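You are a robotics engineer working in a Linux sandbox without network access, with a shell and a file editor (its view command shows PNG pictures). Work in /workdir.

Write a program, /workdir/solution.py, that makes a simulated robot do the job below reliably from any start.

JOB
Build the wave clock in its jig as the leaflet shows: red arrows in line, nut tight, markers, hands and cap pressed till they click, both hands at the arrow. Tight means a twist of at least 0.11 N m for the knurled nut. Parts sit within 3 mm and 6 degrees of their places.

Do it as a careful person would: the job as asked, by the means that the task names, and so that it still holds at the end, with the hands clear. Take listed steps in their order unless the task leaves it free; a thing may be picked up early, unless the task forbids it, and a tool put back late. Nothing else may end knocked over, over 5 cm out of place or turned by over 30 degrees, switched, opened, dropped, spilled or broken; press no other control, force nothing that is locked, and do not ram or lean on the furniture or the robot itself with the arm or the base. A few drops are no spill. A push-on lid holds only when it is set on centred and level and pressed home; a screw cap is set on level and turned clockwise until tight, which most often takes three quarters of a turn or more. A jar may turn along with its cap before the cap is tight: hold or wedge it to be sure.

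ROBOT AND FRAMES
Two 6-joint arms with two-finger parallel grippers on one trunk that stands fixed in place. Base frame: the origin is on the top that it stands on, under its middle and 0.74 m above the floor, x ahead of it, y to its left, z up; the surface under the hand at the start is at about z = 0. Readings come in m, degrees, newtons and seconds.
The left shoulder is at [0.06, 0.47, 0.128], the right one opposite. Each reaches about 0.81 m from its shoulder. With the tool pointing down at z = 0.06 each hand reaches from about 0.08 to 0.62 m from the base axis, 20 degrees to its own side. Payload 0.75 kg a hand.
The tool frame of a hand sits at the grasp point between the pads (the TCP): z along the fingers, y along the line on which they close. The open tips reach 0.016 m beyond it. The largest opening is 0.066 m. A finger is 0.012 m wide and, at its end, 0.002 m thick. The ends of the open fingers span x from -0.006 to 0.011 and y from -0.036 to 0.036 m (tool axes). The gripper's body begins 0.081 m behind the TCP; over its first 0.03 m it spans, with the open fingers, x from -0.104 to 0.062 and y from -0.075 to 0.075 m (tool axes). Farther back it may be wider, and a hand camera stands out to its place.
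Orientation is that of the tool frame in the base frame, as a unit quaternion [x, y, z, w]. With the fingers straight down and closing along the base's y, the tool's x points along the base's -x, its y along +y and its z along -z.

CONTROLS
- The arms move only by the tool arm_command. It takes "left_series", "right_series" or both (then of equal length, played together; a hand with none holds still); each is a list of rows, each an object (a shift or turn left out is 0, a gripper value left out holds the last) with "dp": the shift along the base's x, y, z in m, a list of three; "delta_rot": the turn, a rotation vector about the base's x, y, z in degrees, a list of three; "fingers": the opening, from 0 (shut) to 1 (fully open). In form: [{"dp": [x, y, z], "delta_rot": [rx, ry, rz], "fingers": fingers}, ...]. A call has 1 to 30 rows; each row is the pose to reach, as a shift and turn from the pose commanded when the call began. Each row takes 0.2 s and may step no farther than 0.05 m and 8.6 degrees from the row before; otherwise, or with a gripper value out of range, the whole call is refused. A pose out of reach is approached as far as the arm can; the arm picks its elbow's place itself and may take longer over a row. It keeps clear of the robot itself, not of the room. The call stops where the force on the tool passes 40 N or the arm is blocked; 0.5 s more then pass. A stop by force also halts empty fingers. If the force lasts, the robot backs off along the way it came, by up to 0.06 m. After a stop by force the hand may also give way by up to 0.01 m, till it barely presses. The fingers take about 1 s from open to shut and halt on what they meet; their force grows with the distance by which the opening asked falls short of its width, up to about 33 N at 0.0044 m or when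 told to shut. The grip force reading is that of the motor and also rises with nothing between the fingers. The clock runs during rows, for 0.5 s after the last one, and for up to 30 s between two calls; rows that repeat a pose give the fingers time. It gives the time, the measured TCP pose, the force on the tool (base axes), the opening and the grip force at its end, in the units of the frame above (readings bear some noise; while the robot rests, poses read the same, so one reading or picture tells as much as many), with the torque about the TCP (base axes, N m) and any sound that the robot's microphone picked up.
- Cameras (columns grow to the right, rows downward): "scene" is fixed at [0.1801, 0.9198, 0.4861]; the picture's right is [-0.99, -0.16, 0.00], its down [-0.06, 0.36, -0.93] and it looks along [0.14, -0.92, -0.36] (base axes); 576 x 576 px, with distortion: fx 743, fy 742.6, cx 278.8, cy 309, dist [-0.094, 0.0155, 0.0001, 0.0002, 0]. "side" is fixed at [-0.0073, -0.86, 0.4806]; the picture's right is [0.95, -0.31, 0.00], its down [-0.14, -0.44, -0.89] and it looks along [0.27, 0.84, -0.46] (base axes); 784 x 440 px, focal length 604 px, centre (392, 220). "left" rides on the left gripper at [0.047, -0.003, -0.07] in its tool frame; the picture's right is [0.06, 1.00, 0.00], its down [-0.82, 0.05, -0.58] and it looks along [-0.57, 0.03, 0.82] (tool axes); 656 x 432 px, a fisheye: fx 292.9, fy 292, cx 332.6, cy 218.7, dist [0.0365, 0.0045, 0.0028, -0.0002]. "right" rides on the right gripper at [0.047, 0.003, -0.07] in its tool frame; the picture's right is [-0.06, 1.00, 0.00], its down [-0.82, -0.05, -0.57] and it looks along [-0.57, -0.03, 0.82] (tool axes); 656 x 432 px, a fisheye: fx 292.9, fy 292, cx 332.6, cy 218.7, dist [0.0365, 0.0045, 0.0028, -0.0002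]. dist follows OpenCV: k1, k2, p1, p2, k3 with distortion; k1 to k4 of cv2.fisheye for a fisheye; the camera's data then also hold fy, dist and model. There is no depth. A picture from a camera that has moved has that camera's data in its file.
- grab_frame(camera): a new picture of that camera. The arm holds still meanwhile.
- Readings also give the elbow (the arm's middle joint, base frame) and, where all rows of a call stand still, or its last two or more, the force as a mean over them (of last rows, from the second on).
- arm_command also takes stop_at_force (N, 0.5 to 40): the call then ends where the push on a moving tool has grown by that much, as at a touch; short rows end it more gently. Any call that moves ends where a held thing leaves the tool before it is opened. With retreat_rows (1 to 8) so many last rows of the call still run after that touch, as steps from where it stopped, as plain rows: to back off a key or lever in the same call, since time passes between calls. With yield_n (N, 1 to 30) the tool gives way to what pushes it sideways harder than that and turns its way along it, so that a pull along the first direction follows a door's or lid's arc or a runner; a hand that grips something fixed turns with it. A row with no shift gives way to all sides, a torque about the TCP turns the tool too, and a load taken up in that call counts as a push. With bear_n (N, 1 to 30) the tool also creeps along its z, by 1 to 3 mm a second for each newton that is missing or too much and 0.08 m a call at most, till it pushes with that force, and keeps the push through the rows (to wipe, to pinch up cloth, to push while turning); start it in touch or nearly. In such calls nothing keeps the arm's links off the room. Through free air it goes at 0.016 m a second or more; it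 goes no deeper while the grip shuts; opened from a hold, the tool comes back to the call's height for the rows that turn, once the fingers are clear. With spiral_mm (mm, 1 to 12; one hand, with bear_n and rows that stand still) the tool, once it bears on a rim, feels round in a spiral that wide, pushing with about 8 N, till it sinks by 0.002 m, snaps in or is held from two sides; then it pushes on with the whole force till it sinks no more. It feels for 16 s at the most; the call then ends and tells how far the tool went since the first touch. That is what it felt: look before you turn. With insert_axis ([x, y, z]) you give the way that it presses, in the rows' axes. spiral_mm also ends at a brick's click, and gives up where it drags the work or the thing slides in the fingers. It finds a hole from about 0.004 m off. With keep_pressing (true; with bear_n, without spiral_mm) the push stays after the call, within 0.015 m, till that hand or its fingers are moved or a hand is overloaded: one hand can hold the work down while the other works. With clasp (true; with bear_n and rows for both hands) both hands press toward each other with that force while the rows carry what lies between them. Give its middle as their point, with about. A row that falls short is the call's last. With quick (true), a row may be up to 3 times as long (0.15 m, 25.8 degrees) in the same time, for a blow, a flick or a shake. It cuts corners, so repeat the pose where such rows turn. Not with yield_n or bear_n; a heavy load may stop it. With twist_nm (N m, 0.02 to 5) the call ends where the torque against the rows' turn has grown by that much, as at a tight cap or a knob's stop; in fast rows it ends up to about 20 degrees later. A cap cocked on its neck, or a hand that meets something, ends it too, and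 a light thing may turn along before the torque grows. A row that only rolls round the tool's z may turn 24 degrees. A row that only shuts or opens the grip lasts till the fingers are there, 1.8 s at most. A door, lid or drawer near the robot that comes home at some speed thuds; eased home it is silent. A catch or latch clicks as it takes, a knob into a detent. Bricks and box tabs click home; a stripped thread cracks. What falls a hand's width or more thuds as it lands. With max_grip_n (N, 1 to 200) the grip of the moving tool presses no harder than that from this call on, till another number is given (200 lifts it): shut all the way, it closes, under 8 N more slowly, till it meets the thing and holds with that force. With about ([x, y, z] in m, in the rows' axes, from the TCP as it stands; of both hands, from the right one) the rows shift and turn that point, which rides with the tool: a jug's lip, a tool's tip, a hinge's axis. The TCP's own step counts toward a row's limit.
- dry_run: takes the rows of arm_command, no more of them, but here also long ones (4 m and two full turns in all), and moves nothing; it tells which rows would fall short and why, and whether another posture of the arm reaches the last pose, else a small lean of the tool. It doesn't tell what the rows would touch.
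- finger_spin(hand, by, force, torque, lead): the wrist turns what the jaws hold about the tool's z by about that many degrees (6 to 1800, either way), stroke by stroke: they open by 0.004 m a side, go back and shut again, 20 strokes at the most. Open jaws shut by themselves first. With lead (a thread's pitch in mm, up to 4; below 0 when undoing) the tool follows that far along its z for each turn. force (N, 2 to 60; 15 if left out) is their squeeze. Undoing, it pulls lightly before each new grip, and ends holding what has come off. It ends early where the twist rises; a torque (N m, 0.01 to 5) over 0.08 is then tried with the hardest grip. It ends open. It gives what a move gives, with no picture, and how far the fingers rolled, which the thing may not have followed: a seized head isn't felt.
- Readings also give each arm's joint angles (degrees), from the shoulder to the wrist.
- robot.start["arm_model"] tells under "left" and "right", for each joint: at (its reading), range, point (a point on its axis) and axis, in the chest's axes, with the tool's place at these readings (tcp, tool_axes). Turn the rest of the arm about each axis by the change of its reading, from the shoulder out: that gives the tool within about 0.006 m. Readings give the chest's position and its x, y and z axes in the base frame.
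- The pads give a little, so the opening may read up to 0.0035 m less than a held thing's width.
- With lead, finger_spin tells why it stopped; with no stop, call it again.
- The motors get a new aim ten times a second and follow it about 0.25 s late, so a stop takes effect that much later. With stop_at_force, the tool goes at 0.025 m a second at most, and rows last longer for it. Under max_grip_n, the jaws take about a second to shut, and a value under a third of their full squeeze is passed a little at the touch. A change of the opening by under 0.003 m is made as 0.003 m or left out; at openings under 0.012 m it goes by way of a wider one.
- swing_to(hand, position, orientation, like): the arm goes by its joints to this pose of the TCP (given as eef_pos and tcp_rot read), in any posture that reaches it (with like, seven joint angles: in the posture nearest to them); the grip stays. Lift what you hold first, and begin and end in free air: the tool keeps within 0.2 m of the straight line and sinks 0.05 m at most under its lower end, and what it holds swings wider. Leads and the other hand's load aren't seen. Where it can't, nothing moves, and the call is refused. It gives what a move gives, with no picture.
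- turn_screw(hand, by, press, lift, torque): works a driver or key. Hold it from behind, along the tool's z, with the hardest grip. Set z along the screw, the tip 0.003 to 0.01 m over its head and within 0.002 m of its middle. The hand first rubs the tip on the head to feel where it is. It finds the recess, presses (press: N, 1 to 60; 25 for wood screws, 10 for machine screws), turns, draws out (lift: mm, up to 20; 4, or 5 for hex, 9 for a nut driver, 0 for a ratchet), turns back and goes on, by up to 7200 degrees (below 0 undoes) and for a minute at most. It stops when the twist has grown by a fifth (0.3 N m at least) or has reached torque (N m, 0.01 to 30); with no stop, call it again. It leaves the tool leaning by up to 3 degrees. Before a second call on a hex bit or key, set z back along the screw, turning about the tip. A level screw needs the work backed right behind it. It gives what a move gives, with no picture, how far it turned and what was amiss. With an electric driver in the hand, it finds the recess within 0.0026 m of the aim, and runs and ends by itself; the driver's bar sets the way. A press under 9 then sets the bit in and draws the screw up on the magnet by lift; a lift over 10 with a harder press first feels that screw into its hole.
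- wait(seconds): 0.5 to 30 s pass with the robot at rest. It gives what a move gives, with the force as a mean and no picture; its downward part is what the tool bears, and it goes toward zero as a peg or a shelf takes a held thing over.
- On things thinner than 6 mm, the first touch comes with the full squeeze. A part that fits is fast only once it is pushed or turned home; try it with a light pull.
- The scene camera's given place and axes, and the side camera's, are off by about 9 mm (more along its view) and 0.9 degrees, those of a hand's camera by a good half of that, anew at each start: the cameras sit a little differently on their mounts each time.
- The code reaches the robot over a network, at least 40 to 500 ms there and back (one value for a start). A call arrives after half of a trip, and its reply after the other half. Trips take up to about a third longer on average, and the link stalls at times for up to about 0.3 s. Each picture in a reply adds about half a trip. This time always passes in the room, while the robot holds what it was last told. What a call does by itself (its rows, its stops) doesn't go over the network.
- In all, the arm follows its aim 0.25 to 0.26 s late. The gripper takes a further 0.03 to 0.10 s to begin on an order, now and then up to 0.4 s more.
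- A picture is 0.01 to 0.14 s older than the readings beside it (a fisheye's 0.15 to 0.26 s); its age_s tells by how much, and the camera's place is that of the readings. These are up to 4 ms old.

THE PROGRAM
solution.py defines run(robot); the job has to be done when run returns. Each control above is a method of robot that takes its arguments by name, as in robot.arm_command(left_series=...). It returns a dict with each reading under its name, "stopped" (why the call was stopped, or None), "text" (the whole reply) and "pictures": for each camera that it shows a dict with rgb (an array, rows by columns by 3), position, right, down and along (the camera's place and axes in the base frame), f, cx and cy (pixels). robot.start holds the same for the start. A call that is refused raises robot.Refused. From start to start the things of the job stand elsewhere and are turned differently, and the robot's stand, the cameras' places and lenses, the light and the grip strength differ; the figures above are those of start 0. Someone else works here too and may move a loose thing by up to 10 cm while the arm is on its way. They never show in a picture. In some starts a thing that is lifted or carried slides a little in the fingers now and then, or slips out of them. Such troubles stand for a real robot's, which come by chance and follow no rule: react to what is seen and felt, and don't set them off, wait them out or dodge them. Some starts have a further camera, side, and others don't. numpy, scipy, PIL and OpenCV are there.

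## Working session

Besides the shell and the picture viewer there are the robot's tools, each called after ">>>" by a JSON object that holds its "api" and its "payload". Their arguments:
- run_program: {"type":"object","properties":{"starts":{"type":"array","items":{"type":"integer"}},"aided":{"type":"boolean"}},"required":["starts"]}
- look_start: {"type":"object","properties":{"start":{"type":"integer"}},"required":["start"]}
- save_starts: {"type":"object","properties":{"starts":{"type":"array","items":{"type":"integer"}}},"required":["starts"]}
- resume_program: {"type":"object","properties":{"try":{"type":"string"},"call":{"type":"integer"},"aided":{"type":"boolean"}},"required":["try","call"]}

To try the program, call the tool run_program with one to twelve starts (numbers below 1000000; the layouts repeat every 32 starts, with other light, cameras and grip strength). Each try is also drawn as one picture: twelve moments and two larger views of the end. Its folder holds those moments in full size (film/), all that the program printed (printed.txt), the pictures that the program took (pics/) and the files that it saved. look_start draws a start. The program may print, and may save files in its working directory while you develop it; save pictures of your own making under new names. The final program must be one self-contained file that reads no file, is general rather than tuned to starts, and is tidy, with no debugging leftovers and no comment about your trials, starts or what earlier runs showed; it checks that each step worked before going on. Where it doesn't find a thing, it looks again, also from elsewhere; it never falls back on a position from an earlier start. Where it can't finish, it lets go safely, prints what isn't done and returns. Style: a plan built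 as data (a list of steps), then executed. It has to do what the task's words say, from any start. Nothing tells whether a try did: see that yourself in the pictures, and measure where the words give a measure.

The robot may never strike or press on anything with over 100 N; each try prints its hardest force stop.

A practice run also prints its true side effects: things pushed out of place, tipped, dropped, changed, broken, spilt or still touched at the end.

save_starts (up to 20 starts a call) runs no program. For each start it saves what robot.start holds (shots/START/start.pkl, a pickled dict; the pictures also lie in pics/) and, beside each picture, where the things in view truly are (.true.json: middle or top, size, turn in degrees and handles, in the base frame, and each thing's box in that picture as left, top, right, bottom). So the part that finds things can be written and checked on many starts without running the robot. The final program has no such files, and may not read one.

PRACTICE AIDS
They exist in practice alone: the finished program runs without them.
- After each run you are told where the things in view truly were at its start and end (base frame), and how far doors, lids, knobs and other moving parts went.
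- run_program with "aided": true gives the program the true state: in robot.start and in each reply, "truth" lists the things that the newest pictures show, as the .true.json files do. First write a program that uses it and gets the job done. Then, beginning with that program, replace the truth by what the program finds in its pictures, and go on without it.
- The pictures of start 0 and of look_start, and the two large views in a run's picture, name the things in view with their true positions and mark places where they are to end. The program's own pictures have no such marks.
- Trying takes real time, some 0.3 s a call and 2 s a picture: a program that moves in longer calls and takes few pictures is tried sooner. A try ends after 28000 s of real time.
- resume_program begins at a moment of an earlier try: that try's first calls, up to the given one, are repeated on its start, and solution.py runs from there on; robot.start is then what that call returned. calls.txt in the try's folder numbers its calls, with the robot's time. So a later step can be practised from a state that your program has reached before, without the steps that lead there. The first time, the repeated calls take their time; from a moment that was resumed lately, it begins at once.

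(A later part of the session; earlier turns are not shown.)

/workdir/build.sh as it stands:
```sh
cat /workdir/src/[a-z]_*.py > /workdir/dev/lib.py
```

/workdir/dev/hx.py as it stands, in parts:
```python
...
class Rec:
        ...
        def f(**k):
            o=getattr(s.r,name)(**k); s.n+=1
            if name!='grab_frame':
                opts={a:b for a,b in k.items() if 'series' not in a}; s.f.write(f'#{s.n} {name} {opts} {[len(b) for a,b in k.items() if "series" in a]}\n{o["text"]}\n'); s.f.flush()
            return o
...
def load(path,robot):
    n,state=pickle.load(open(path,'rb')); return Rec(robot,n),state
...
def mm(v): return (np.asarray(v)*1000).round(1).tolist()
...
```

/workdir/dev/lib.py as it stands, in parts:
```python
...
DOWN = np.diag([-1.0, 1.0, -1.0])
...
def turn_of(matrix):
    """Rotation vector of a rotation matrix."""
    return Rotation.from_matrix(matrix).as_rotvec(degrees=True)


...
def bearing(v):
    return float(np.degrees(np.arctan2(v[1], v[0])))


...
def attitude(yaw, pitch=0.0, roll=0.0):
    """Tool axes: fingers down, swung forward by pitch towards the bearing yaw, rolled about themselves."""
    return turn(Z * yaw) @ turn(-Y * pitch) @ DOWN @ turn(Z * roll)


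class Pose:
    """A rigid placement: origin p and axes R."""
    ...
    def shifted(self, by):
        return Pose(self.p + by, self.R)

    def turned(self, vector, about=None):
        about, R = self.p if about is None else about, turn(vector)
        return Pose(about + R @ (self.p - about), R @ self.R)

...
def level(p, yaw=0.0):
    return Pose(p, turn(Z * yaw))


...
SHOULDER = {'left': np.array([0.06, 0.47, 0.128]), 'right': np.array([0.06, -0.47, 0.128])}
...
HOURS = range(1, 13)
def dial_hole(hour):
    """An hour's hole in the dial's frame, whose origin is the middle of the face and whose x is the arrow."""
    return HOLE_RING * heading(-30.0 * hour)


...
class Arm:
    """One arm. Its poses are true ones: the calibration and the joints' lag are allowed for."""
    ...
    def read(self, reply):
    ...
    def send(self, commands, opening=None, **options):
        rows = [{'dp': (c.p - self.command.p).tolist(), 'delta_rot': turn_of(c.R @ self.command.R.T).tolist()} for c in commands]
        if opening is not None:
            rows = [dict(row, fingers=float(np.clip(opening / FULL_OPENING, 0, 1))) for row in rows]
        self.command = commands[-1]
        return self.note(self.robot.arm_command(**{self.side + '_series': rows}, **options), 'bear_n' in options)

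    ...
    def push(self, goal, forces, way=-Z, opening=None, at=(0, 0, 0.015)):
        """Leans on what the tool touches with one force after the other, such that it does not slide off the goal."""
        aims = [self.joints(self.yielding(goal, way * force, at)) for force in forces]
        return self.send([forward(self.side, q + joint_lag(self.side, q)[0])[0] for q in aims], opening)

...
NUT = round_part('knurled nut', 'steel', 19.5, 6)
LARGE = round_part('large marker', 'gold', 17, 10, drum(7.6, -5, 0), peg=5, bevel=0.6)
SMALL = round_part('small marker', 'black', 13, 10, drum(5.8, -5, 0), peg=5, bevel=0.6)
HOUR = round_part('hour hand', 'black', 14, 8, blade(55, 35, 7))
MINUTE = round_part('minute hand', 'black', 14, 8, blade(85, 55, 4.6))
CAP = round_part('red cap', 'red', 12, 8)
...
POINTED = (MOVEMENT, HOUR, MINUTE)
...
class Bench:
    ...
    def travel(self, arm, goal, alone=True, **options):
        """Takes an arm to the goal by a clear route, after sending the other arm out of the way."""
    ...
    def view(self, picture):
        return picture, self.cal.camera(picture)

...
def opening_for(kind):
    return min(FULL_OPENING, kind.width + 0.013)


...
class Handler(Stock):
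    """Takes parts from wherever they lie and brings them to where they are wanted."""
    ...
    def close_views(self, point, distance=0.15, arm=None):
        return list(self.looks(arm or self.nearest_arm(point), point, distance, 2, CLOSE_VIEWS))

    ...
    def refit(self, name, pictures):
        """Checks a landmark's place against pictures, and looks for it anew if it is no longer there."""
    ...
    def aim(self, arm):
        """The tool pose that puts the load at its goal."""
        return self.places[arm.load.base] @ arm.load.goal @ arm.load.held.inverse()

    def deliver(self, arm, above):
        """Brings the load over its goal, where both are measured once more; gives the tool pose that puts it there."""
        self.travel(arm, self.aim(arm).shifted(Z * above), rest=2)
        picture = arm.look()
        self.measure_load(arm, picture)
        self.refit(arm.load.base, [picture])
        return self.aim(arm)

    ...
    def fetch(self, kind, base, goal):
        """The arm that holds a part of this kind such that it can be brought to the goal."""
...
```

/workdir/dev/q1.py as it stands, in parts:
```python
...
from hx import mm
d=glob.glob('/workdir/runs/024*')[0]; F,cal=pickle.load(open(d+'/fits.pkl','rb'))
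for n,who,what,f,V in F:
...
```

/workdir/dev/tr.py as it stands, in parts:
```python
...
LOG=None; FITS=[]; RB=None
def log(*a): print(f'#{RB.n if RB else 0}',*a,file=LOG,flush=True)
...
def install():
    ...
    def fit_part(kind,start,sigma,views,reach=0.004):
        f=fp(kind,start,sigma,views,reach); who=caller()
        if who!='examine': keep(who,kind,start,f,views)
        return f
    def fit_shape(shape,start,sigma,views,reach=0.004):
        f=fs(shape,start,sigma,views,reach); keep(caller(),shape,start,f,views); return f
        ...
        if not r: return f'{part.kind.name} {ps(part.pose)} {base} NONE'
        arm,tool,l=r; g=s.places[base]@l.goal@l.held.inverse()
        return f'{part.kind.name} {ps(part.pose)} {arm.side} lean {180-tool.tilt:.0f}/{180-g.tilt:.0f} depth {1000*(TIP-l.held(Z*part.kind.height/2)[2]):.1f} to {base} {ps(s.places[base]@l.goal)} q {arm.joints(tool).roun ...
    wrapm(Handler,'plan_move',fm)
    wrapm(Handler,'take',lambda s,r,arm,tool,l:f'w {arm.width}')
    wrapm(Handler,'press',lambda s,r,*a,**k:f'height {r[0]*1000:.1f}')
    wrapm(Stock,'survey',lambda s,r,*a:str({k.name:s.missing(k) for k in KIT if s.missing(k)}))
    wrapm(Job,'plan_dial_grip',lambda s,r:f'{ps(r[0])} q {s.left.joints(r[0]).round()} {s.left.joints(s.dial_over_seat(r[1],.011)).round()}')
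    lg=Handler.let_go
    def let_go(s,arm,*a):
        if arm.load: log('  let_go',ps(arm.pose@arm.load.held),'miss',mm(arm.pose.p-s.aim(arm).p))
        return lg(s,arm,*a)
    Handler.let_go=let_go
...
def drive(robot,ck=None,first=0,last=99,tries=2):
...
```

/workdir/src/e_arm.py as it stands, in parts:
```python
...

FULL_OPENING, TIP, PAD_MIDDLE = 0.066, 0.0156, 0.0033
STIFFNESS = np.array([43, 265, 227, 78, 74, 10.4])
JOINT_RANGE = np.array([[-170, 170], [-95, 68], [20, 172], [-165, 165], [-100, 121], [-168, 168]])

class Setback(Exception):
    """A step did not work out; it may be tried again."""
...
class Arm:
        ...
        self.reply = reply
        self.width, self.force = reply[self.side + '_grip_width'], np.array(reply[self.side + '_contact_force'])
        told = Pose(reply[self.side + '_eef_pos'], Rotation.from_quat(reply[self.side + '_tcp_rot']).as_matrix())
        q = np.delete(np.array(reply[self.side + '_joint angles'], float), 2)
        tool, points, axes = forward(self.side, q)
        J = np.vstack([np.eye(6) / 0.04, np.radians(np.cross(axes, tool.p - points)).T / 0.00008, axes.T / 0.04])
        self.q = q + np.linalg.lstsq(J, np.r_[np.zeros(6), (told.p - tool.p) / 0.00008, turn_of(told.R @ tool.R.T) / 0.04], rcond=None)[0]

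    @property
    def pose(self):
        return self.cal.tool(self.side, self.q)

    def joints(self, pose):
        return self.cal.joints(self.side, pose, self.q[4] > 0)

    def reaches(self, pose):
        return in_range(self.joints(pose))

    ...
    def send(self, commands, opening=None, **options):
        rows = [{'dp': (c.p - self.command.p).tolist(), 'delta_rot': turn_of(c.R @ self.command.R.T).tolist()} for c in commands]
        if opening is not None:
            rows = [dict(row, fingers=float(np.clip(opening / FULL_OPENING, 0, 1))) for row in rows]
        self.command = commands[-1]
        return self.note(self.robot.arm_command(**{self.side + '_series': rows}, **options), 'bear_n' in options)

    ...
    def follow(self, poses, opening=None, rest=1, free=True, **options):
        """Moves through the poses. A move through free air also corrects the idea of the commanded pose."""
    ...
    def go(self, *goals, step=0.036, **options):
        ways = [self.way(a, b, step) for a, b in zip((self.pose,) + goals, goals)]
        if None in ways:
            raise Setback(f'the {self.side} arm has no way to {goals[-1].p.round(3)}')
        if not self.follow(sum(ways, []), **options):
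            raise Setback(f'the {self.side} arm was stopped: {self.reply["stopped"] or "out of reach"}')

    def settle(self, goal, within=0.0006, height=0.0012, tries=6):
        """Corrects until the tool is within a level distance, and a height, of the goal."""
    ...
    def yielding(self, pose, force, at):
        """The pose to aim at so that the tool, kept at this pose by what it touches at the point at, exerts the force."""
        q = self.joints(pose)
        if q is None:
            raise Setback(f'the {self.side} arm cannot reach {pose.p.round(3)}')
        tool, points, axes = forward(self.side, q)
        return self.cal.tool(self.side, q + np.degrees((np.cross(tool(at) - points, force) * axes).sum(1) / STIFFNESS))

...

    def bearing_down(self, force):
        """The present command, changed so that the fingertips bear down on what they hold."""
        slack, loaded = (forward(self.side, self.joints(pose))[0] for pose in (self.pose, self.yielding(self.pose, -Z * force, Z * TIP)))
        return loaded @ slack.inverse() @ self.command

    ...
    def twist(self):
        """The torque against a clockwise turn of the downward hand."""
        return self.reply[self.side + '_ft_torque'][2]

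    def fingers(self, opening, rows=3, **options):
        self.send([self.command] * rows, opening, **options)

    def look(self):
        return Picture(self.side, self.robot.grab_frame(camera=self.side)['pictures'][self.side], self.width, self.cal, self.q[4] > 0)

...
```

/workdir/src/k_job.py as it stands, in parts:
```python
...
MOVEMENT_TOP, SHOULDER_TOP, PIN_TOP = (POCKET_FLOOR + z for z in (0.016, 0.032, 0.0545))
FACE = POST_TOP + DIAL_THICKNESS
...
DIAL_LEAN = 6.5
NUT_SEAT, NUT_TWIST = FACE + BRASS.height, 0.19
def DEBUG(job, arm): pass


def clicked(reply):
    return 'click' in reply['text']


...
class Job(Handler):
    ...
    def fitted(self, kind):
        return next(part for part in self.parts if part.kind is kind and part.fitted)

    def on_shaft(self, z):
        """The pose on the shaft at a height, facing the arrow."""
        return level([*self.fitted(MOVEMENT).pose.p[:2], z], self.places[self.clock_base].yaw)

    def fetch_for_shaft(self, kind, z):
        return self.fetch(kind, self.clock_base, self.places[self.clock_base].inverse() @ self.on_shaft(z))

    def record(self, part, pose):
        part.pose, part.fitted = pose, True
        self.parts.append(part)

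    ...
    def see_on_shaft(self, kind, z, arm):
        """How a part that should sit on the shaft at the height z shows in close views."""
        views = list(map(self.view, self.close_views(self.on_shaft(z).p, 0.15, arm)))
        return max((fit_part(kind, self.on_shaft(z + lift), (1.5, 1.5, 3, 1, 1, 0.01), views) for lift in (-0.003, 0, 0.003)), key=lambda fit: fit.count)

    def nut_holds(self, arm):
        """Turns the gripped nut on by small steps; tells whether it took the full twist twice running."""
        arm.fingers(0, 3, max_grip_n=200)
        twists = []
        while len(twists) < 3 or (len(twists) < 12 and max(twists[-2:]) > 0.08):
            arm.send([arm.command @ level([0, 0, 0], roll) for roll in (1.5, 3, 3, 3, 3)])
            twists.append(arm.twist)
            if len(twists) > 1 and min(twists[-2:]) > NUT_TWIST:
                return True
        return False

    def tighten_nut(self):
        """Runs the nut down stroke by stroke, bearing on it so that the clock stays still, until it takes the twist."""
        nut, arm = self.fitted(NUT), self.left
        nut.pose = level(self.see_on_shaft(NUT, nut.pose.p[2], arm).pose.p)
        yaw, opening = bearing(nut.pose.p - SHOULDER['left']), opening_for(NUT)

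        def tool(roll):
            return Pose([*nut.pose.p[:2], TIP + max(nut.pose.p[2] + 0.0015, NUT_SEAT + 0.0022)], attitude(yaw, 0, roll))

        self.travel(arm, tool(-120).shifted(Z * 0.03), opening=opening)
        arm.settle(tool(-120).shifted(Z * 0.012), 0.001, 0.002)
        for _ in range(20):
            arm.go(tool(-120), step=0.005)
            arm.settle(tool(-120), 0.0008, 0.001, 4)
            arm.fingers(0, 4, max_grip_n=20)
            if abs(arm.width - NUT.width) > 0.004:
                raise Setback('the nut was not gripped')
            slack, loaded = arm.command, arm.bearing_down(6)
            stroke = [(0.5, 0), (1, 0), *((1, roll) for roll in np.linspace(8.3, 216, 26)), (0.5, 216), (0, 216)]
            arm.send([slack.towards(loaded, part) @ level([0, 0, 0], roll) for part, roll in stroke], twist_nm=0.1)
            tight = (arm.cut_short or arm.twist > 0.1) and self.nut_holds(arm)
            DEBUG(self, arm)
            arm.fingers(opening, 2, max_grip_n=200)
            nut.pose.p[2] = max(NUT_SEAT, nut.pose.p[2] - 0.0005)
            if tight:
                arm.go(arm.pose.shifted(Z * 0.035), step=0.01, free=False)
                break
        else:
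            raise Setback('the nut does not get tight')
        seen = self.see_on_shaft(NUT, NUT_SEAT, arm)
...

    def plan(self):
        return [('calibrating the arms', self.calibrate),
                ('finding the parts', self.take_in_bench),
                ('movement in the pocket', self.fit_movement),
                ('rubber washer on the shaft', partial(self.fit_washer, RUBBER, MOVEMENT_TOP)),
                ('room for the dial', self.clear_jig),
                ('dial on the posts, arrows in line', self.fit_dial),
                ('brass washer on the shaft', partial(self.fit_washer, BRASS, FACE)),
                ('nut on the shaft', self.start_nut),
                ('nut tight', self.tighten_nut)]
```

>>> {"api": "resume_program", "payload": {"try": "021_start6", "call": 225}}

```text
start 6: the program ran to its end; ended at 1026 s after 191 calls; force stops 0; side effects: none; picture: runs/027_start6/film.png
truly, at the start (base frame, m): clock movement middle [0.287, -0.346, 0.027], turned -15.0 degrees; poured clock dial middle [0.279, 0.329, 0.043], turned -115.0 degrees; rubber washer middle [0.41, -0.145, 0.018], turned -90.0 degrees; brass washer middle [0.41, -0.205, 0.017], turned -90.0 degrees; knurled nut middle [0.41, -0.265, 0.019], turned -90.0 degrees; large hour marker middle [0.163, -0.083, 0.008], turned 75.0 degrees; large hour marker middle [0.252, -0.17, 0.014], turned -90.0 degrees; large hour marker middle [0.102, -0.148, 0.008], turned -138.0 degrees; large hour marker middle [0.166, -0.303, 0.008], turned -93.0 degrees; small hour marker middle [0.384, -0.087, 0.008], turned -11.0 degrees; small hour marker middle [0.292, -0.17, 0.014], turned -90.0 degrees; small hour marker middle [0.292, -0.21, 0.014], turned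 -90.0 degrees; small hour marker middle [0.292, -0.25, 0.014], turned -90.0 degrees; small hour marker middle [0.37, -0.133, 0.006], turned 96.0 degrees; small hour marker middle [0.332, -0.17, 0.014], turned -90.0 degrees; small hour marker middle [0.332, -0.21, 0.014], turned -90.0 degrees
truly, at the end (base frame, m): clock movement middle [0.362, 0.05, 0.057], turned -90.0 degrees; poured clock dial middle [0.351, 0.05, 0.052], turned -89.0 degrees; knurled nut middle [0.351, 0.05, 0.059], turned -94.0 degrees; large hour marker middle [0.163, -0.083, 0.008], turned 75.0 degrees; large hour marker middle [0.252, -0.17, 0.014], turned -90.0 degrees; large hour marker middle [0.102, -0.148, 0.008], turned -138.0 degrees; large hour marker middle [0.166, -0.303, 0.008], turned -93.0 degrees; small hour marker middle [0.384, -0.087, 0.008], turned -11.0 degrees; small hour marker middle [0.292, -0.17, 0.014], turned -90.0 degrees; small hour marker middle [0.292, -0.21, 0.014], turned -90.0 degrees; small hour marker middle [0.292, -0.25, 0.014], turned -90.0 degrees; small hour marker middle [0.37, -0.133, 0.006], turned 96.0 degrees; small hour marker middle [0.332, -0.17, 0.014], turned -90.0 degrees; small hour marker middle [0.332, -0.21, 0.014], turned -90.0 degrees; small hour marker middle [0.352, -0.302, 0.008], turned 67.0 degrees; short hour hand middle [0.464, -0.284, 0.02], turned -178.0 degrees
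J6 -93.6 [353.2, 49.8, 62.5] T 0.03 w 0.0183 dial [353.7, 49.9] -0.1 0.89
J6 -93.7 [353.6, 50.1, 61.7] T 0.0 w 0.017 dial [353.7, 50.1] -0.1 0.91
J6 -93.5 [353.3, 50.2, 60.6] T 0.0 w 0.0177 dial [353.6, 50.4] -0.2 0.92
J6 -93.6 [353.7, 50.5, 60.6] T 0.02 w 0.0183 dial [353.5, 50.3] -0.1 0.92
J6 -93.6 [353.3, 50.4, 60.0] T -0.02 w 0.0183 dial [353.4, 50.7] -0.1 0.92
J6 -93.4 [353.5, 50.4, 59.6] T 0.01 w 0.017 dial [353.4, 50.6] 0.1 0.89
J6 -93.5 [353.6, 50.5, 58.2] T 0.0 w 0.0174 dial [353.4, 50.7] 0.1 0.94
J6 -93.7 [352.9, 50.1, 58.8] T 0.02 w 0.0183 dial [353.5, 50.6] 0.1 0.96
J6 -93.7 [353.1, 50.5, 57.9] T 0.02 w 0.0186 dial [353.3, 50.5] 0.1 0.94
J6 -93.2 [355.0, 50.9, 58.6] T 0.09 w 0.017 dial [353.6, 50.6] 0.1 0.97
J6 49.3 [340.9, 47.1, 57.0] T -0.01 w 0.0 dial [354.4, 50.0] 0.8 0.86
J6 -70.9 [359.4, 62.1, 57.3] T -0.01 w 0.0 dial [354.2, 50.0] 0.6 0.91
J6 59.9 [341.8, 46.7, 58.3] T -0.02 w 0.0 dial [354.2, 50.2] 0.6 0.82
J6 58.2 [341.7, 50.3, 57.4] T 0.02 w 0.0 dial [354.3, 50.3] 0.6 0.82
J6 58.8 [341.4, 50.2, 56.8] T 0.04 w 0.0 dial [354.4, 50.4] 0.6 0.82
J6 57.3 [341.8, 49.4, 58.7] T 0.0 w 0.0 dial [354.4, 50.3] 0.7 0.80
J6 62.3 [341.6, 49.0, 57.2] T 0.02 w 0.0 dial [354.3, 50.3] 0.6 0.80
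J6 65.0 [342.7, 46.3, 59.2] T 0.03 w 0.0 dial [354.4, 51.1] 0.7 0.87
J6 47.8 [341.3, 50.2, 57.4] T 0.0 w 0.0 dial [354.4, 50.2] 0.7 0.85
J6 63.3 [342.1, 46.4, 58.3] T 0.03 w 0.0 dial [354.3, 50.4] 0.7 0.86
#416 step 8 setback: the nut does not get tight
gave up at 8 nut tight
```

```bash
cd /workdir/dev; cat > hist.py <<'E'
# python hist.py run first last side : true tool poses per call
from dv import *
import sys,re,glob,ast
from hx import mm
d=glob.glob(f'/workdir/runs/{sys.argv[1]}*')[0]; a,b,side=int(sys.argv[2]),int(sys.argv[3]),sys.argv[4]
cal=pickle.load(open(d+'/fits.pkl','rb'))[1]
for blk in open(d+'/replies.txt').read().split('\n#'):
    head,*L=blk.lstrip('#').split('\n'); n=int(head.split()[0])
    if not a<=n<=b: continue
    r={}; extra=[]
    for l in L:
        k,_,v=l.partition(': ')
        try: r[k]=ast.literal_eval(v)
        except Exception: pass
        if l and not l.startswith(('left_','right_','chest','clock')): extra.append(l[:110])
    arm=Arm.__new__(Arm); arm.side,arm.cal=side,cal; arm.read(r); p=arm.pose
    print(re.sub("[{}' ]","",head.replace(' arm_command ',':'))[:46],'t%.0f'%r['clock'],'tip',mm(p([.0033,0,.0156])),turn_of(p.R@DOWN).round(1),'F',arm.force,'T',arm.twist,'w',arm.width,*extra)
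E
grep -n NOTE ../runs/027_start6/log.txt | head -3 | cut -c1-200; python hist.py 027_start6 299 320 left
```

```text
45:#305   NOTE left stopped in row 10 (left hand): the held thing left the tool; the commanded pose is now the measured one ['stopped in row 10 (left hand): the held thing left the tool; the commanded
50:#318   NOTE left stopped in row 25 (left hand): the held thing left the tool; the commanded pose is now the measured one ['stopped in row 25 (left hand): the held thing left the tool; the commanded
55:#330   NOTE left stopped in row 9 (left hand): the held thing left the tool; the commanded pose is now the measured one ['stopped in row 9 (left hand): the held thing left the tool; the commanded p
300:max_grip_n:200[2] t787 tip [358.0, 52.3, 58.5] [   0.3   -0.5 -150.3] F [ 2.8 -3.4  0.7] T -0.02 w 0.0322 left joints allow a turn about the tool's z of: [80.0, -270.0]
301:[30] t794 tip [351.4, 49.0, 58.8] [-0.1 -0.2 35.4] F [-2.3  1.9  0.9] T -0.05 w 0.0322 left joints allow a turn about the tool's z of: [260.0, -80.0]
302:[9] t796 tip [351.3, 48.2, 58.8] [ 0.3 -0.1 65.1] F [-1.3  0.4  0.6] T -0.03 w 0.0322 left joints allow a turn about the tool's z of: [290.0, -50.0]
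303:[4] t798 tip [352.1, 46.8, 59.0] [-0.2 -0.1 64.6] F [ 4.5 -6.   1.2] T 0.01 w 0.0322 left joints allow a turn about the tool's z of: [290.0, -50.0]
304:max_grip_n:20[4] t800 tip [352.2, 46.9, 59.0] [-0.2 -0.1 64.9] F [ 2.  -1.7 -1.2] T 0.01 w 0.0177 left joints allow a turn about the tool's z of: [290.0, -50.0]
305:twist_nm:0.1[30] t804 tip [338.3, 47.4, 57.4] [ 0.5  1.  -0.2] F [ 1.5 -2.7  1.9] T -0.01 w 0.0 left joints allow a turn about the tool's z of: [230.0, -110.0] stopped in row 10 (left hand): the held thing left the tool; the commanded pose is now the measured one
306:max_grip_n:200[3] t806 tip [338.3, 47.4, 57.4] [ 0.5  1.  -0.2] F [ 1.6 -2.2  3.4] T -0.02 w 0.0 left joints allow a turn about the tool's z of: [230.0, -110.0]
307:[5] t807 tip [338.0, 47.3, 57.3] [ 0.5  0.9 -3. ] F [ 1.2 -2.6  1.4] T -0.02 w 0.0 left joints allow a turn about the tool's z of: [230.0, -120.0]
308:[5] t809 tip [337.9, 47.5, 57.2] [ 0.4  1.  -5.8] F [ 0.9 -3.1  1.8] T 0.01 w 0.0 left joints allow a turn about the tool's z of: [220.0, -120.0]
309:[5] t811 tip [337.6, 47.7, 57.0] [ 0.5  1.  -9. ] F [ 1.3 -3.7  2. ] T -0.01 w 0.0 left joints allow a turn about the tool's z of: [220.0, -120.0]
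311:max_grip_n:200[2] t813 tip [337.4, 47.1, 56.9] [ 0.4  1.  -9. ] F [ 2.1 -3.5  1.7] T -0.03 w 0.0319 left joints allow a turn about the tool's z of: [220.0, -120.0]
312:[17] t817 tip [353.5, 46.9, 58.9] [-0.4  0.1 65.1] F [ 4.1 -6.4  1.4] T 0.0 w 0.0319 left joints allow a turn about the tool's z of: [290.0, -50.0]
313:[4] t819 tip [352.7, 48.3, 59.0] [ 0.   0.1 65.1] F [-0.4 -1.7 -1. ] T -0.04 w 0.0319 left joints allow a turn about the tool's z of: [290.0, -50.0]
314:[4] t820 tip [350.2, 48.8, 58.8] [ 0.5 -0.1 64.8] F [-4.6  6.5 -0.9] T -0.02 w 0.0319 left joints allow a turn about the tool's z of: [290.0, -50.0]
315:[4] t822 tip [352.0, 46.2, 60.6] [-0.2 -0.1 64.9] F [ 0.7 -2.3  0.8] T 0.0 w 0.0319 left joints allow a turn about the tool's z of: [290.0, -50.0]
316:[4] t824 tip [350.3, 48.4, 58.3] [ 0.4  0.3 65.1] F [-4.2  5.8 -1.6] T -0.02 w 0.0319 left joints allow a turn about the tool's z of: [290.0, -50.0]
317:max_grip_n:20[4] t826 tip [352.8, 48.8, 58.1] [ 0.1  0.2 65.2] F [ 3.  -2.9  0.7] T -0.05 w 0.0183 left joints allow a turn about the tool's z of: [290.0, -50.0]
318:twist_nm:0.1[30] t835 tip [361.0, 64.0, 57.5] [   0.3    0.9 -118.3] F [ 3.1 -4.9  1.1] T -0.03 w 0.0 left joints allow a turn about the tool's z of: [110.0, -230.0] stopped in row 25 (left hand): the held thing left the tool; the commanded pose is now the measured one
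319:max_grip_n:200[3] t836 tip [361.0, 64.0, 57.5] [   0.4    0.9 -118.3] F [ 3.5 -3.5  2.2] T -0.05 w 0.0 left joints allow a turn about the tool's z of: [110.0, -230.0]
320:[5] t838 tip [361.2, 64.2, 57.5] [   0.3    0.9 -121.1] F [ 2.3 -3.5  1.3] T 0.01 w 0.0 left joints allow a turn about the tool's z of: [110.0, -240.0]
```

```bash
cd /workdir; python - <<'E'
p='src/e_arm.py'; s=open(p).read()
s=s[:s.index("    def bearing_down(self, force):")]+s[s.index("    @property\n    def twist(self):"):]
open(p,'w').write(s)
p='src/k_job.py'; s=open(p).read()
old=s[s.index("    def nut_holds(self, arm):"):s.index("    def plan(self):")]
new='''    def nut_holds(self, arm):
        """Turns the gripped nut on by small steps; tells whether it took the full twist twice running."""
        twists = []
        while len(twists) < 3 or (len(twists) < 12 and max(twists[-2:]) > 0.08):
            arm.send([arm.command.turned(arm.command.R[:, 2] * roll, arm.command(PINCH)) for roll in (1.5, 3, 3, 3, 3)])
            twists.append(arm.twist)
            if len(twists) > 1 and min(twists[-2:]) > NUT_TWIST:
                return True
        return False

    def tighten_nut(self):
        """Runs the nut down stroke by stroke, bearing on it so that the clock stays still, until it takes the twist."""
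        nut, arm = self.fitted(NUT), self.left
        nut.pose = level(self.see_on_shaft(NUT, nut.pose.p[2], arm).pose.p)
        yaw, opening = bearing(nut.pose.p - SHOULDER['left']), opening_for(NUT)

        def tool(roll, push=0):
            R = attitude(yaw, 0, roll)
            return arm.yielding(Pose([*nut.pose.p[:2], max(nut.pose.p[2] + 0.0015, NUT_SEAT + 0.0022)] - R @ PINCH, R), -Z * push, PINCH)

        self.travel(arm, tool(-120).shifted(Z * 0.03), opening=opening)
        arm.settle(tool(-120).shifted(Z * 0.012), 0.001, 0.002)
        for _ in range(22):
            arm.go(tool(-120), step=0.005)
            arm.settle(tool(-120), 0.001, 0.001, 4)
            arm.fingers(0, 4, max_grip_n=200)
            arm.follow([tool(-120, 6)], free=False)
            arm.follow([tool(roll, 6) for roll in np.linspace(-112, 88, 26)] + [tool(88)], free=False, twist_nm=0.07)
            tight = (arm.cut_short or arm.twist > 0.1) and self.nut_holds(arm)
            DEBUG(self, arm)
            if abs(arm.width - NUT.width) > 0.004:
                raise Setback('the fingers have lost the nut')
            arm.fingers(opening, 3)
            nut.pose.p[2] = max(NUT_SEAT, nut.pose.p[2] - 0.00045)
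            if tight:
                break
        else:
            raise Setback('the nut does not get tight')
        arm.go(arm.pose.shifted(Z * 0.035), step=0.01, free=False)
        if self.see_on_shaft(NUT, NUT_SEAT, arm).pose.p[2] > NUT_SEAT + 0.002:
            raise Setback('the nut is not down on its washer')

'''
s=s.replace(old,new); open(p,'w').write(s)
p='src/e_arm.py'; s=open(p).read()
s=s.replace("FULL_OPENING, TIP, PAD_MIDDLE = 0.066, 0.0156, 0.0033\n","FULL_OPENING, TIP, PAD_MIDDLE = 0.066, 0.0156, 0.0033\nPINCH = np.array([PAD_MIDDLE, 0, TIP])\n")
open(p,'w').write(s)
E
sh build.sh; cat > solution.py <<'E'
import sys; sys.path.insert(0,'/workdir/dev')
from tr import *
import tr
def dl(job,arm):
    r=arm.reply; V=[job.view(arm.look())]; p=job.places['dial']; d=max((lib.fit_shape(partial(dial_shape,centre=False),p.turned(Z*y),(2,2,1,.5,.5,4),V) for y in(-3,-1.5,0,1.5)),key=lambda f:f.count); job.places['dial']=level([*d.pose.p[:2],FACE],d.pose.yaw)
    print(f"J6 {arm.q[5]:.1f} {mm(arm.pose(PINCH))} T {arm.twist} w {arm.width} dial {mm(d.pose.p)[:2]} {d.pose.yaw:.1f} {d.support:.2f}")
lib.DEBUG=dl
def run(robot): drive(robot,'/workdir/runs/021_start6/ck_7.pkl',8,8,1)
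E
```

```text
(no output)
```

>>> {"api": "resume_program", "payload": {"try": "021_start6", "call": 225}}

```text
start 6: the program ran to its end; ended at 897 s after 122 calls; force stops 0; side effects: none; picture: runs/028_start6/film.png
truly, at the start (base frame, m): clock movement middle [0.287, -0.346, 0.027], turned -15.0 degrees; poured clock dial middle [0.279, 0.329, 0.043], turned -115.0 degrees; rubber washer middle [0.41, -0.145, 0.018], turned -90.0 degrees; brass washer middle [0.41, -0.205, 0.017], turned -90.0 degrees; knurled nut middle [0.41, -0.265, 0.019], turned -90.0 degrees; large hour marker middle [0.163, -0.083, 0.008], turned 75.0 degrees; large hour marker middle [0.252, -0.17, 0.014], turned -90.0 degrees; large hour marker middle [0.102, -0.148, 0.008], turned -138.0 degrees; large hour marker middle [0.166, -0.303, 0.008], turned -93.0 degrees; small hour marker middle [0.384, -0.087, 0.008], turned -11.0 degrees; small hour marker middle [0.292, -0.17, 0.014], turned -90.0 degrees; small hour marker middle [0.292, -0.21, 0.014], turned -90.0 degrees; small hour marker middle [0.292, -0.25, 0.014], turned -90.0 degrees; small hour marker middle [0.37, -0.133, 0.006], turned 96.0 degrees; small hour marker middle [0.332, -0.17, 0.014], turned -90.0 degrees; small hour marker middle [0.332, -0.21, 0.014], turned -90.0 degrees
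truly, at the end (base frame, m): clock movement middle [0.361, 0.05, 0.057], turned -91.0 degrees; poured clock dial middle [0.35, 0.05, 0.052], turned -90.0 degrees; brass washer middle [0.35, 0.05, 0.056], turned -52.0 degrees; knurled nut middle [0.35, 0.05, 0.059], turned -62.0 degrees; large hour marker middle [0.163, -0.083, 0.008], turned 75.0 degrees; large hour marker middle [0.252, -0.17, 0.014], turned -90.0 degrees; large hour marker middle [0.102, -0.148, 0.008], turned -138.0 degrees; large hour marker middle [0.166, -0.303, 0.008], turned -93.0 degrees; small hour marker middle [0.384, -0.087, 0.008], turned -11.0 degrees; small hour marker middle [0.292, -0.17, 0.014], turned -90.0 degrees; small hour marker middle [0.292, -0.21, 0.014], turned -90.0 degrees; small hour marker middle [0.292, -0.25, 0.014], turned -90.0 degrees; small hour marker middle [0.37, -0.133, 0.006], turned 96.0 degrees; small hour marker middle [0.332, -0.17, 0.014], turned -90.0 degrees; small hour marker middle [0.332, -0.21, 0.014], turned -90.0 degrees; small hour marker middle [0.352, -0.302, 0.008], turned 67.0 degrees
J6 -85.6 [353.2, 49.6, 62.1] T 0.01 w 0.018 dial [353.6, 50.5] -0.3 0.95
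J6 -85.4 [354.0, 49.2, 61.9] T -0.02 w 0.017 dial [354.0, 50.0] 0.2 0.96
J6 -85.4 [354.3, 49.9, 61.6] T 0.01 w 0.018 dial [354.0, 50.2] 0.2 0.95
J6 -85.6 [353.1, 49.5, 60.9] T -0.01 w 0.0177 dial [353.8, 50.2] 0.6 0.94
J6 -85.4 [354.1, 49.2, 60.8] T 0.01 w 0.0177 dial [354.3, 49.7] 1.3 0.97
J6 -85.6 [353.6, 49.5, 60.1] T 0.01 w 0.0183 dial [354.0, 49.9] 1.1 0.96
J6 -85.3 [353.8, 49.7, 59.8] T -0.01 w 0.017 dial [354.0, 50.3] 1.2 0.93
J6 -85.5 [354.5, 50.2, 59.9] T 0.02 w 0.018 dial [353.9, 50.3] 1.1 0.97
J6 -85.3 [353.9, 49.3, 58.4] T 0.01 w 0.0174 dial [354.7, 49.9] 1.0 0.96
J6 -85.3 [353.8, 50.1, 58.3] T 0.0 w 0.0177 dial [353.8, 50.3] 1.2 0.93
J6 34.6 [353.7, 50.1, 59.1] T 0.07 w 0.0177 dial [353.9, 50.4] 0.0 0.86
J6 107.1 [354.7, 51.6, 58.7] T 0.21 w 0.017 dial [353.6, 50.6] 0.3 0.81
all done, call 347
```

```bash
cd /workdir
ls runs/028_start6; tail -5 runs/028_start6/log.txt | cut -c1-200; cd dev; python hist.py 028_start6 322 342 left | sed 's/left joints allow[^]]*\]//' | cut -c1-210
```

```text
calls.txt
ck_8.pkl
film
film.png
fits.pkl
log.txt
pics
printed.txt
replies.txt
solution.py
#341   fit dl dial_shape d [0.3, 0.5, 0.9] [-0.2  0.2 -0.9] sup 0.77/57 -> [354.2, 50.9, 55.9] yaw0.6 tilt0.3
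#347   fit see_on_shaft knurled nut d [-0.7, 1.4, 2.7] [ 0.2 -0.4  0. ] sup 0.78/100 -> [353.6, 51.0, 56.7] yaw0.3 tilt0.4
#347   fit see_on_shaft knurled nut d [-0.7, 1.4, -0.3] [ 0.2 -0.3  0. ] sup 0.74/95 -> [353.6, 51.0, 56.7] yaw0.3 tilt0.4
#347   fit see_on_shaft knurled nut d [-0.7, 1.4, -3.2] [ 0.2 -0.3  0. ] sup 0.74/95 -> [353.6, 51.0, 56.8] yaw0.3 tilt0.4
#347 DONE 8 clock 555.0 896.5
322:[7] t845 tip [353.2, 50.6, 59.0] [-0.  -0.1 65. ] F [ 1.3 -3.2 -0.4] T 0.0 w 0.0325 
323:max_grip_n:200[4] t847 tip [353.6, 50.7, 59.1] [-0.1 -0.1 65.1] F [ 1.9 -3.6  0.5] T 0.01 w 0.018 
324:[4] t848 tip [353.5, 50.8, 59.1] [ 0.   0.1 65. ] F [-3.1  4.4  1.6] T 0.02 w 0.018 
325:twist_nm:0.07[30] t852 tip [353.7, 50.5, 59.0] [  0.1   0.1 -12. ] F [ 3.3 -3.7  3.8] T -0.17 w 0.018  stopped in row 12 (left hand): the torque grew by the amount asked; the commanded pose is now the measu
326:[5] t854 tip [353.7, 50.4, 58.9] [  0.1   0.1 -12.9] F [ 2.1 -2.3  2.5] T 0.16 w 0.018 
327:[5] t856 tip [354.0, 50.1, 59.0] [ -0.    0.  -16.1] F [-4.5  4.   0.5] T 0.12 w 0.018 
328:[5] t858 tip [353.6, 50.4, 59.1] [  0.    0.2 -19. ] F [-4.3  5.  -0.1] T 0.06 w 0.0177 
329:[5] t860 tip [353.7, 50.1, 59.1] [ -0.    0.1 -22.3] F [-4.4  5.   0.1] T 0.07 w 0.0177 
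331:[3] t863 tip [354.1, 49.5, 58.9] [ -0.2  -0.  -22.3] F [ 2.5 -3.2  1.5] T 0.03 w 0.0325 
332:[19] t867 tip [355.0, 50.4, 56.0] [-0.1  0.2 66.1] F [ 6.2 -9.2  0.5] T -0.03 w 0.0325 
333:[4] t869 tip [352.7, 50.2, 58.1] [ 0.3 -0.1 65. ] F [ 3.  -3.4 -1.5] T 0.0 w 0.0325 
334:[4] t870 tip [353.9, 50.7, 58.6] [ 0. -0. 65.] F [ 4.5 -6.5 -0.6] T 0.0 w 0.0325 
335:max_grip_n:200[4] t872 tip [354.1, 50.7, 58.7] [-0. -0. 65.] F [ 5.  -7.4  0.5] T -0.04 w 0.0177 
336:[4] t874 tip [354.0, 50.8, 58.7] [-0.  -0.1 65. ] F [ 1.3 -1.7  2.7] T -0.01 w 0.0177 
337:twist_nm:0.07[30] t875 tip [354.6, 51.4, 58.5] [ 0.   0.  56.6] F [ 4.7 -5.1  3.9] T -0.19 w 0.017  stopped in row 3 (left hand): the torque grew by the amount asked; the commanded pose is now the measured 
338:[5] t877 tip [354.6, 51.4, 58.6] [-0.   0.  56.3] F [ 2.5 -2.8  2. ] T 0.14 w 0.017 
339:[5] t879 tip [354.7, 51.4, 58.6] [-0.1  0.  53. ] F [ 2.2 -4.1  1.4] T 0.2 w 0.017 
340:[5] t881 tip [354.7, 51.6, 58.7] [-0.1  0.  50.5] F [-3.9  5.  -0.3] T 0.21 w 0.017 
342:[3] t884 tip [354.9, 51.1, 58.7] [-0.2  0.  50.4] F [ 2.1 -3.5  0.9] T -0.02 w 0.0322 
```

```bash
cd /workdir; python - <<'E'
p='src/k_job.py'; s=open(p).read()
s=s.replace("            DEBUG(self, arm)\n","").replace("def DEBUG(job, arm): pass\n","").replace("BRASS.height, 0.19","BRASS.height, 0.22")
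old=s[s.index("    def plan(self):"):]
new='''    def push_home(self, arm, entry):
        """Lowers the load, which meets its seat's rim entry above its goal, feels for the way in and presses; tells whether it clicked."""
        tool, at = self.aim(arm), arm.load.held.p
        arm.settle(tool.shifted(Z * (entry + 0.0025)), 0.0004, 0.0012)
        arm.go(tool.shifted(Z * (entry - 0.001)), step=0.0015, free=False)
        heard = clicked(arm.push(tool.shifted(Z * (entry - 0.002)), (2, 4, 4, 4), at=at))
        LOG('entry', arm, tool)
        if arm.pose.p[2] - tool.p[2] > entry - 0.0015:
            heard |= clicked(arm.send([arm.command] * 5, bear_n=10, spiral_mm=3, insert_axis=[0, 0, -1]))
            LOG('spiral', arm, tool)
        seat = Pose([*arm.pose.p[:2], tool.p[2]], tool.R)
        for force in (12, 20, 28):
            if not heard:
                heard = clicked(arm.push(seat, force * np.array([0.6, 0.8, 1, 1, 1]), at=at))
                LOG(f'push{force}', arm, tool)
        arm.push(seat, (6, 3, 0, 0), at=at)
        LOG('slack', arm, tool)
        return heard

    def fit_marker(self, hour):
        kind, seat = SMALL if hour % 3 else LARGE, level(dial_hole(hour))
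        arm = self.fetch(kind, 'dial', seat)
        part = arm.load.part
        self.deliver(arm, 0.02)
        heard = self.push_home(arm, kind.peg)
        self.let_go(arm)
        views = [self.view(arm.look())]
        self.refit('dial', [views[0][0]])
        fit_part(kind, self.places['dial'] @ seat, (0.3, 0.3, 2, 0.5, 0.5, 0.01), views)
        self.record(part, self.places['dial'] @ seat)

    def fit_on_shaft(self, kind, seat, entry):
        arm = self.fetch_for_shaft(kind, seat)
        part = arm.load.part
        tool = self.deliver(arm, PIN_TOP + 0.013 - seat)
        arm.settle(tool.shifted(Z * (PIN_TOP + 0.004 - seat)), 0.0006, 0.0015)
        heard = self.push_home(arm, entry - seat)
        self.let_go(arm)
        views = list(map(self.view, self.close_views(self.on_shaft(seat).p, 0.17, arm)))
        fit_part(kind, self.on_shaft(seat), (0.5, 0.5, 3, 0.5, 0.5, 4 if kind in POINTED else 0.01), views)
        self.record(part, self.on_shaft(seat))

'''+old.replace("('nut tight', self.tighten_nut)]","""('nut tight', self.tighten_nut),
                *((f'large marker at {hour}', partial(self.fit_marker, hour)) for hour in (12, 3, 6, 9)),
                *((f'small marker at {hour}', partial(self.fit_marker, hour)) for hour in HOURS if hour % 3),
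                ('hour hand', partial(self.fit_on_shaft, HOUR, 0.0635, 0.0715)),
                ('minute hand', partial(self.fit_on_shaft, MINUTE, 0.0715, 0.0795)),
                ('red cap', partial(self.fit_on_shaft, CAP, 0.0795, 0.0845))]""")
s=s.replace(old,new).replace("def clicked(reply):","def LOG(*a): pass\n\n\ndef clicked(reply):")
open(p,'w').write(s)
p='dev/tr.py'; s=open(p).read()
s=s.replace("    lg=Handler.let_go\n","    lib.LOG=lambda tag,arm,tool: log('   ',tag,mm(arm.pose.p-tool.p),turn_of(arm.pose.R@tool.R.T).round(1),'F',arm.force,'w',arm.width)\n    lg=Handler.let_go\n")
open(p,'w').write(s)
E
sh build.sh; cat > solution.py <<'E'
import sys; sys.path.insert(0,'/workdir/dev')
from tr import *
def run(robot): drive(robot,'/workdir/runs/028_start6/ck_8.pkl',9,14,1)
E
tail -2 runs/028_start6/calls.txt
```

```text
346 896.5 s arm_command
347 896.8 s grab_frame
```

>>> {"api": "resume_program", "payload": {"try": "028_start6", "call": 347}}

```text
start 6: the program ran to its end; ended at 1129 s after 102 calls; force stops 0; side effects: none; picture: runs/029_start6/film.png
truly, at the start (base frame, m): clock movement middle [0.287, -0.346, 0.027], turned -15.0 degrees; poured clock dial middle [0.279, 0.329, 0.043], turned -115.0 degrees; rubber washer middle [0.41, -0.145, 0.018], turned -90.0 degrees; brass washer middle [0.41, -0.205, 0.017], turned -90.0 degrees; knurled nut middle [0.41, -0.265, 0.019], turned -90.0 degrees; large hour marker middle [0.163, -0.083, 0.008], turned 75.0 degrees; large hour marker middle [0.252, -0.17, 0.014], turned -90.0 degrees; large hour marker middle [0.102, -0.148, 0.008], turned -138.0 degrees; large hour marker middle [0.166, -0.303, 0.008], turned -93.0 degrees; small hour marker middle [0.384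, -0.087, 0.008], turned -11.0 degrees; small hour marker middle [0.292, -0.17, 0.014], turned -90.0 degrees; small hour marker middle [0.292, -0.21, 0.014], turned -90.0 degrees; small hour marker middle [0.292, -0.25, 0.014], turned -90.0 degrees; small hour marker middle [0.37, -0.133, 0.006], turned 96.0 degrees; small hour marker middle [0.332, -0.17, 0.014], turned -90.0 degrees; small hour marker middle [0.332, -0.21, 0.014], turned -90.0 degrees
truly, at the end (base frame, m): clock movement middle [0.361, 0.05, 0.057], turned -89.0 degrees; poured clock dial middle [0.35, 0.05, 0.052], turned -88.0 degrees; brass washer middle [0.35, 0.05, 0.056], turned -50.0 degrees; knurled nut middle [0.35, 0.05, 0.059], turned -60.0 degrees; large hour marker middle [0.354, -0.046, 0.057], turned 48.0 degrees; large hour marker middle [0.446, 0.054, 0.058], turned -55.0 degrees; large hour marker middle [0.254, 0.046, 0.057], turned -150.0 degrees; large hour marker middle [0.136, -0.145, 0.008], turned 121.0 degrees; small hour marker middle [0.384, -0.087, 0.008], turned -11.0 degrees; small hour marker middle [0.292, -0.17, 0.014], turned -90.0 degrees; small hour marker middle [0.292, -0.21, 0.014], turned -90.0 degrees; small hour marker middle [0.292, -0.25, 0.014], turned -90.0 degrees; small hour marker middle [0.37, -0.133, 0.006], turned 96.0 degrees; small hour marker middle [0.332, -0.17, 0.014], turned -90.0 degrees; small hour marker middle [0.332, -0.21, 0.014], turned -90.0 degrees; small hour marker middle [0.352, -0.302, 0.008], turned 67.0 degrees
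#449 step 12 setback: the large marker is no longer where it was seen
gave up at 12 large marker at 9
```

```bash
cd /workdir/runs; grep -v -E 'examine|measure_load' 029_start6/log.txt | cut -c1-250
```

```text
#347 STEP 9 large marker at 12
#352   fit refit board_shape d [-0.0, -0.1, 0.1] [0. 0. 0.] sup 0.97/133 -> [295.7, -189.8, 0.1] yaw-90.0 tilt0.0
#352   plan_move large marker [256.2, -169.5, 12.0] yaw-0.0 tilt0.1 left lean 30/30 depth 1.5 to dial [449.9, 51.0, 55.0] yaw-44.7 tilt0.0 q [72. 51. 52.  2. 48. -1.] [47. 27. 86. -2. 38.  7.] cpu0.6
#355   fit take large marker d [-1.0, 0.3, 0.0] [-0. -0.  0.] sup 0.56/49 -> [255.2, -169.3, 12.0] yaw-0.0 tilt0.1
#360   take w 0.0161 cpu0.2
#362   fit refit dial_shape d [0.3, -0.2, 0.7] [-0.  -0.1 -0.1] sup 0.88/72 -> [354.0, 50.4, 55.7] yaw0.2 tilt0.1
#368     entry [0.5, -1.3, 7.2] [-0.4 -0.2 -0.2] F [ 1.4 -1.9  5.1] w 0.0161
#369   NOTE left stopped in row 5 (left hand): it sank and bears again, or is held from two sides; the commanded pose is now the measured one ['the left tool went since the first touch: [-0.0026, 0.0041, -0.0059]', 'heard: snap', 'stopped in row 5 (l
#369     spiral [-2.1, 2.6, 1.3] [-0.9 -1.   0.2] F [0.3 1.2 1.6] w 0.0164
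#370     push12 [-2.2, 3.2, 1.3] [-0.1 -0.3  0.3] F [ 2.8 -3.1 10.8] w 0.0164
#371     push20 [-2.1, 3.2, 1.3] [-0.1 -0.  -0.1] F [ 2.6 -2.6 17. ] w 0.0164
#372     push28 [-2.1, 3.4, 1.2] [-0.1 -0.  -0.1] F [ 5.8 -6.6 27.8] w 0.0164
#373   NOTE left None ['heard: pop'] at [447.1, 55.0, 75.0] w 0.0164
#373     slack [-1.4, 2.5, 2.2] [-0.3 -0.2 -0.2] F [-0.2  0.   3.9] w 0.0164
#373   let_go [448.9, 53.1, 57.2] yaw-45.0 tilt0.4 miss [-1.4, 2.5, 2.2]
#377   fit refit dial_shape d [0.5, 0.1, 0.4] [-0.1 -0.   0.6] sup 0.50/32 -> [354.4, 50.5, 55.4] yaw0.8 tilt0.1
#377   fit fit_marker large marker d [-0.1, 0.1, 0.1] [-0. -0.  0.] sup 0.50/43 -> [450.5, 51.9, 55.1] yaw0.8 tilt0.0
#377 DONE 9 clock 915.4 967.4
#377 STEP 10 large marker at 3
#382   plan_move large marker [166.9, -82.7, 5.0] yaw-0.0 tilt0.1 right lean 0/0 depth 3.5 to dial [355.8, -45.8, 55.0] yaw45.8 tilt0.0 q [ 74.  19. 105.   2.  57.  -4.] [54. 36. 66.  2. 79.  6.] cpu0.8
#384   fit take large marker d [0.2, 0.3, 0.0] [-0. -0.  0.] sup 0.60/48 -> [167.1, -82.4, 5.0] yaw-0.0 tilt0.1
#387   take w 0.0164 cpu0.1
#389   fit refit dial_shape d [-0.6, -0.1, 0.5] [ 0.  -0.   0.3] sup 0.89/97 -> [353.9, 50.4, 55.5] yaw1.1 tilt0.0
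#392     entry [0.0, -0.1, 8.1] [ 0.4 -0.2  0.1] F [-0.2 -0.1  9.2] w 0.0164
#393   NOTE right stopped in row 5 (right hand): it sank and bears again, or is held from two sides; the commanded pose is now the measured one ['the right tool went since the first touch: [-0.0013, -0.0021, -0.0047]', 'heard: snap', 'stopped in row 
#393     spiral [-1.3, -2.0, 3.5] [ 0.7 -0.2  0.3] F [-3.6 -6.4 -3. ] w 0.0164
#394     push12 [-1.2, -2.0, 3.1] [ 0.5 -0.1 -0. ] F [-1.6 -2.4 15.3] w 0.0164
#395     push20 [-1.4, -1.9, 3.0] [ 0.4 -0.2  0.1] F [-0.1  0.9 24.5] w 0.0164
#396     push28 [-1.5, -2.0, 2.8] [ 0.4 -0.2  0.1] F [-0.6 -1.2 33. ] w 0.0164
#397     slack [-1.4, -1.9, 2.7] [ 0.2 -0.2  0.1] F [0.5 1.1 4.3] w 0.0164
#397   let_go [354.4, -47.6, 57.7] yaw46.2 tilt0.3 miss [-1.4, -1.9, 2.7]
#401   fit refit dial_shape d [-0.2, -0.1, 0.7] [-0.  -0.  -0.3] sup 0.83/102 -> [353.7, 50.3, 55.7] yaw0.8 tilt0.0
#401   fit fit_marker large marker d [-0.3, -0.3, 1.7] [-0.  -0.1  0. ] sup 0.57/46 -> [354.7, -46.2, 56.7] yaw0.8 tilt0.1
#401 DONE 10 clock 1022.1 972.3
#401 STEP 11 large marker at 6
#405   plan_move large marker [106.1, -147.4, 5.0] yaw0.0 tilt0.1 right lean 5/5 depth 3.5 to dial [257.5, 49.0, 55.0] yaw60.8 tilt0.0 q [ 81.   5. 127.   1.  45.   4.] [69. 41. 57.  1. 78.  5.] cpu0.6
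#407   fit take large marker d [-0.0, 0.0, 0.0] [-0. -0. -0.] sup 0.58/47 -> [106.1, -147.4, 5.0] yaw0.0 tilt0.1
#411   take w 0.0161 cpu0.1
#413   fit refit dial_shape d [0.2, -0.1, 0.5] [ 0.  -0.1 -0. ] sup 0.89/108 -> [353.9, 50.2, 55.5] yaw0.7 tilt0.1
#417     entry [0.2, 0.3, 7.6] [ 0.2 -0.1  0.1] F [1.3 4.7 9.2] w 0.0161
#418   NOTE right stopped in row 5 (right hand): it sank and bears again, or is held from two sides; the commanded pose is now the measured one ['the right tool went since the first touch: [-0.0003, -0.0049, -0.0053]', 'heard: snap', 'stopped in row 
#418     spiral [-0.1, -4.7, 2.4] [ 0.8 -0.2  0.3] F [ 0.2  1.7 -0.5] w 0.0164
#419     push12 [-0.2, -4.5, 2.3] [ 0.3 -0.2  0.3] F [ 2.1  3.7 15. ] w 0.0164
#420     push20 [-0.2, -4.6, 2.3] [ 0.3 -0.2  0.3] F [-0.5 -1.7 20.3] w 0.0164
#421     push28 [-0.3, -4.5, 2.2] [ 0.2 -0.2  0.3] F [ 0.7  3.9 32.3] w 0.0164
#422   NOTE right None ['heard: pop'] at [259.3, 47.8, 71.9] w 0.0164
#422     slack [-0.1, -4.3, 2.4] [ 0.2 -0.1  0.1] F [1.  1.8 3.2] w 0.0164
#422   let_go [257.6, 44.7, 57.4] yaw60.8 tilt0.3 miss [-0.1, -4.3, 2.4]
#423   NOTE right None ['heard: snap'] at [258.5, 48.5, 72.0] w 0.0205
#426   fit refit dial_shape d [0.5, -0.0, 0.6] [ 0.  -0.1  1.6] sup 0.82/111 -> [354.4, 50.2, 55.6] yaw2.4 tilt0.1
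#426   fit fit_marker large marker d [-0.4, -0.4, 1.0] [ 0.1 -0.1  0. ] sup 0.69/56 -> [257.8, 45.8, 56.0] yaw2.4 tilt0.1
#426 DONE 11 clock 1075.7 972.3
#426 STEP 12 large marker at 9
#430   plan_move large marker [170.6, -302.8, 4.9] yaw-0.0 tilt0.1 dial NONE cpu0.2
#430   plan_move large marker [170.6, -302.8, 4.9] yaw-0.0 tilt0.1 right lean 0/0 depth 6.0 to table [115.0, -75.0, 5.3] yaw75.0 tilt0.0 q [ 55. -13. 148.   2.  46.   7.] [ 81.  19. 106.   2.  56.   3.] cpu0.2
#432   fit take large marker d [0.5, -0.0, 0.0] [0. 0. 0.] sup 0.41/34 -> [171.1, -302.9, 4.9] yaw-0.0 tilt0.1
#435   take w 0.0164 cpu0.1
#439   let_go [114.8, -73.9, 7.8] yaw75.1 tilt0.4 miss [-0.2, 1.0, 2.6]
#446   plan_move large marker [115.2, -72.3, 5.0] yaw-0.0 tilt0.1 left lean 5/5 depth 3.5 to dial [350.4, 146.3, 55.0] yaw-42.6 tilt0.0 q [84. 41. 67.  1. 68. -4.] [48. 17. 98. -0. 61.  8.] cpu0.7
#449   fit take large marker d [0.0, 0.0, 0.0] [0. 0. 0.] sup 0.00/0 -> [115.2, -72.3, 5.0] yaw-0.0 tilt0.1
#449 SETBACK the large marker is no longer where it was seen
```

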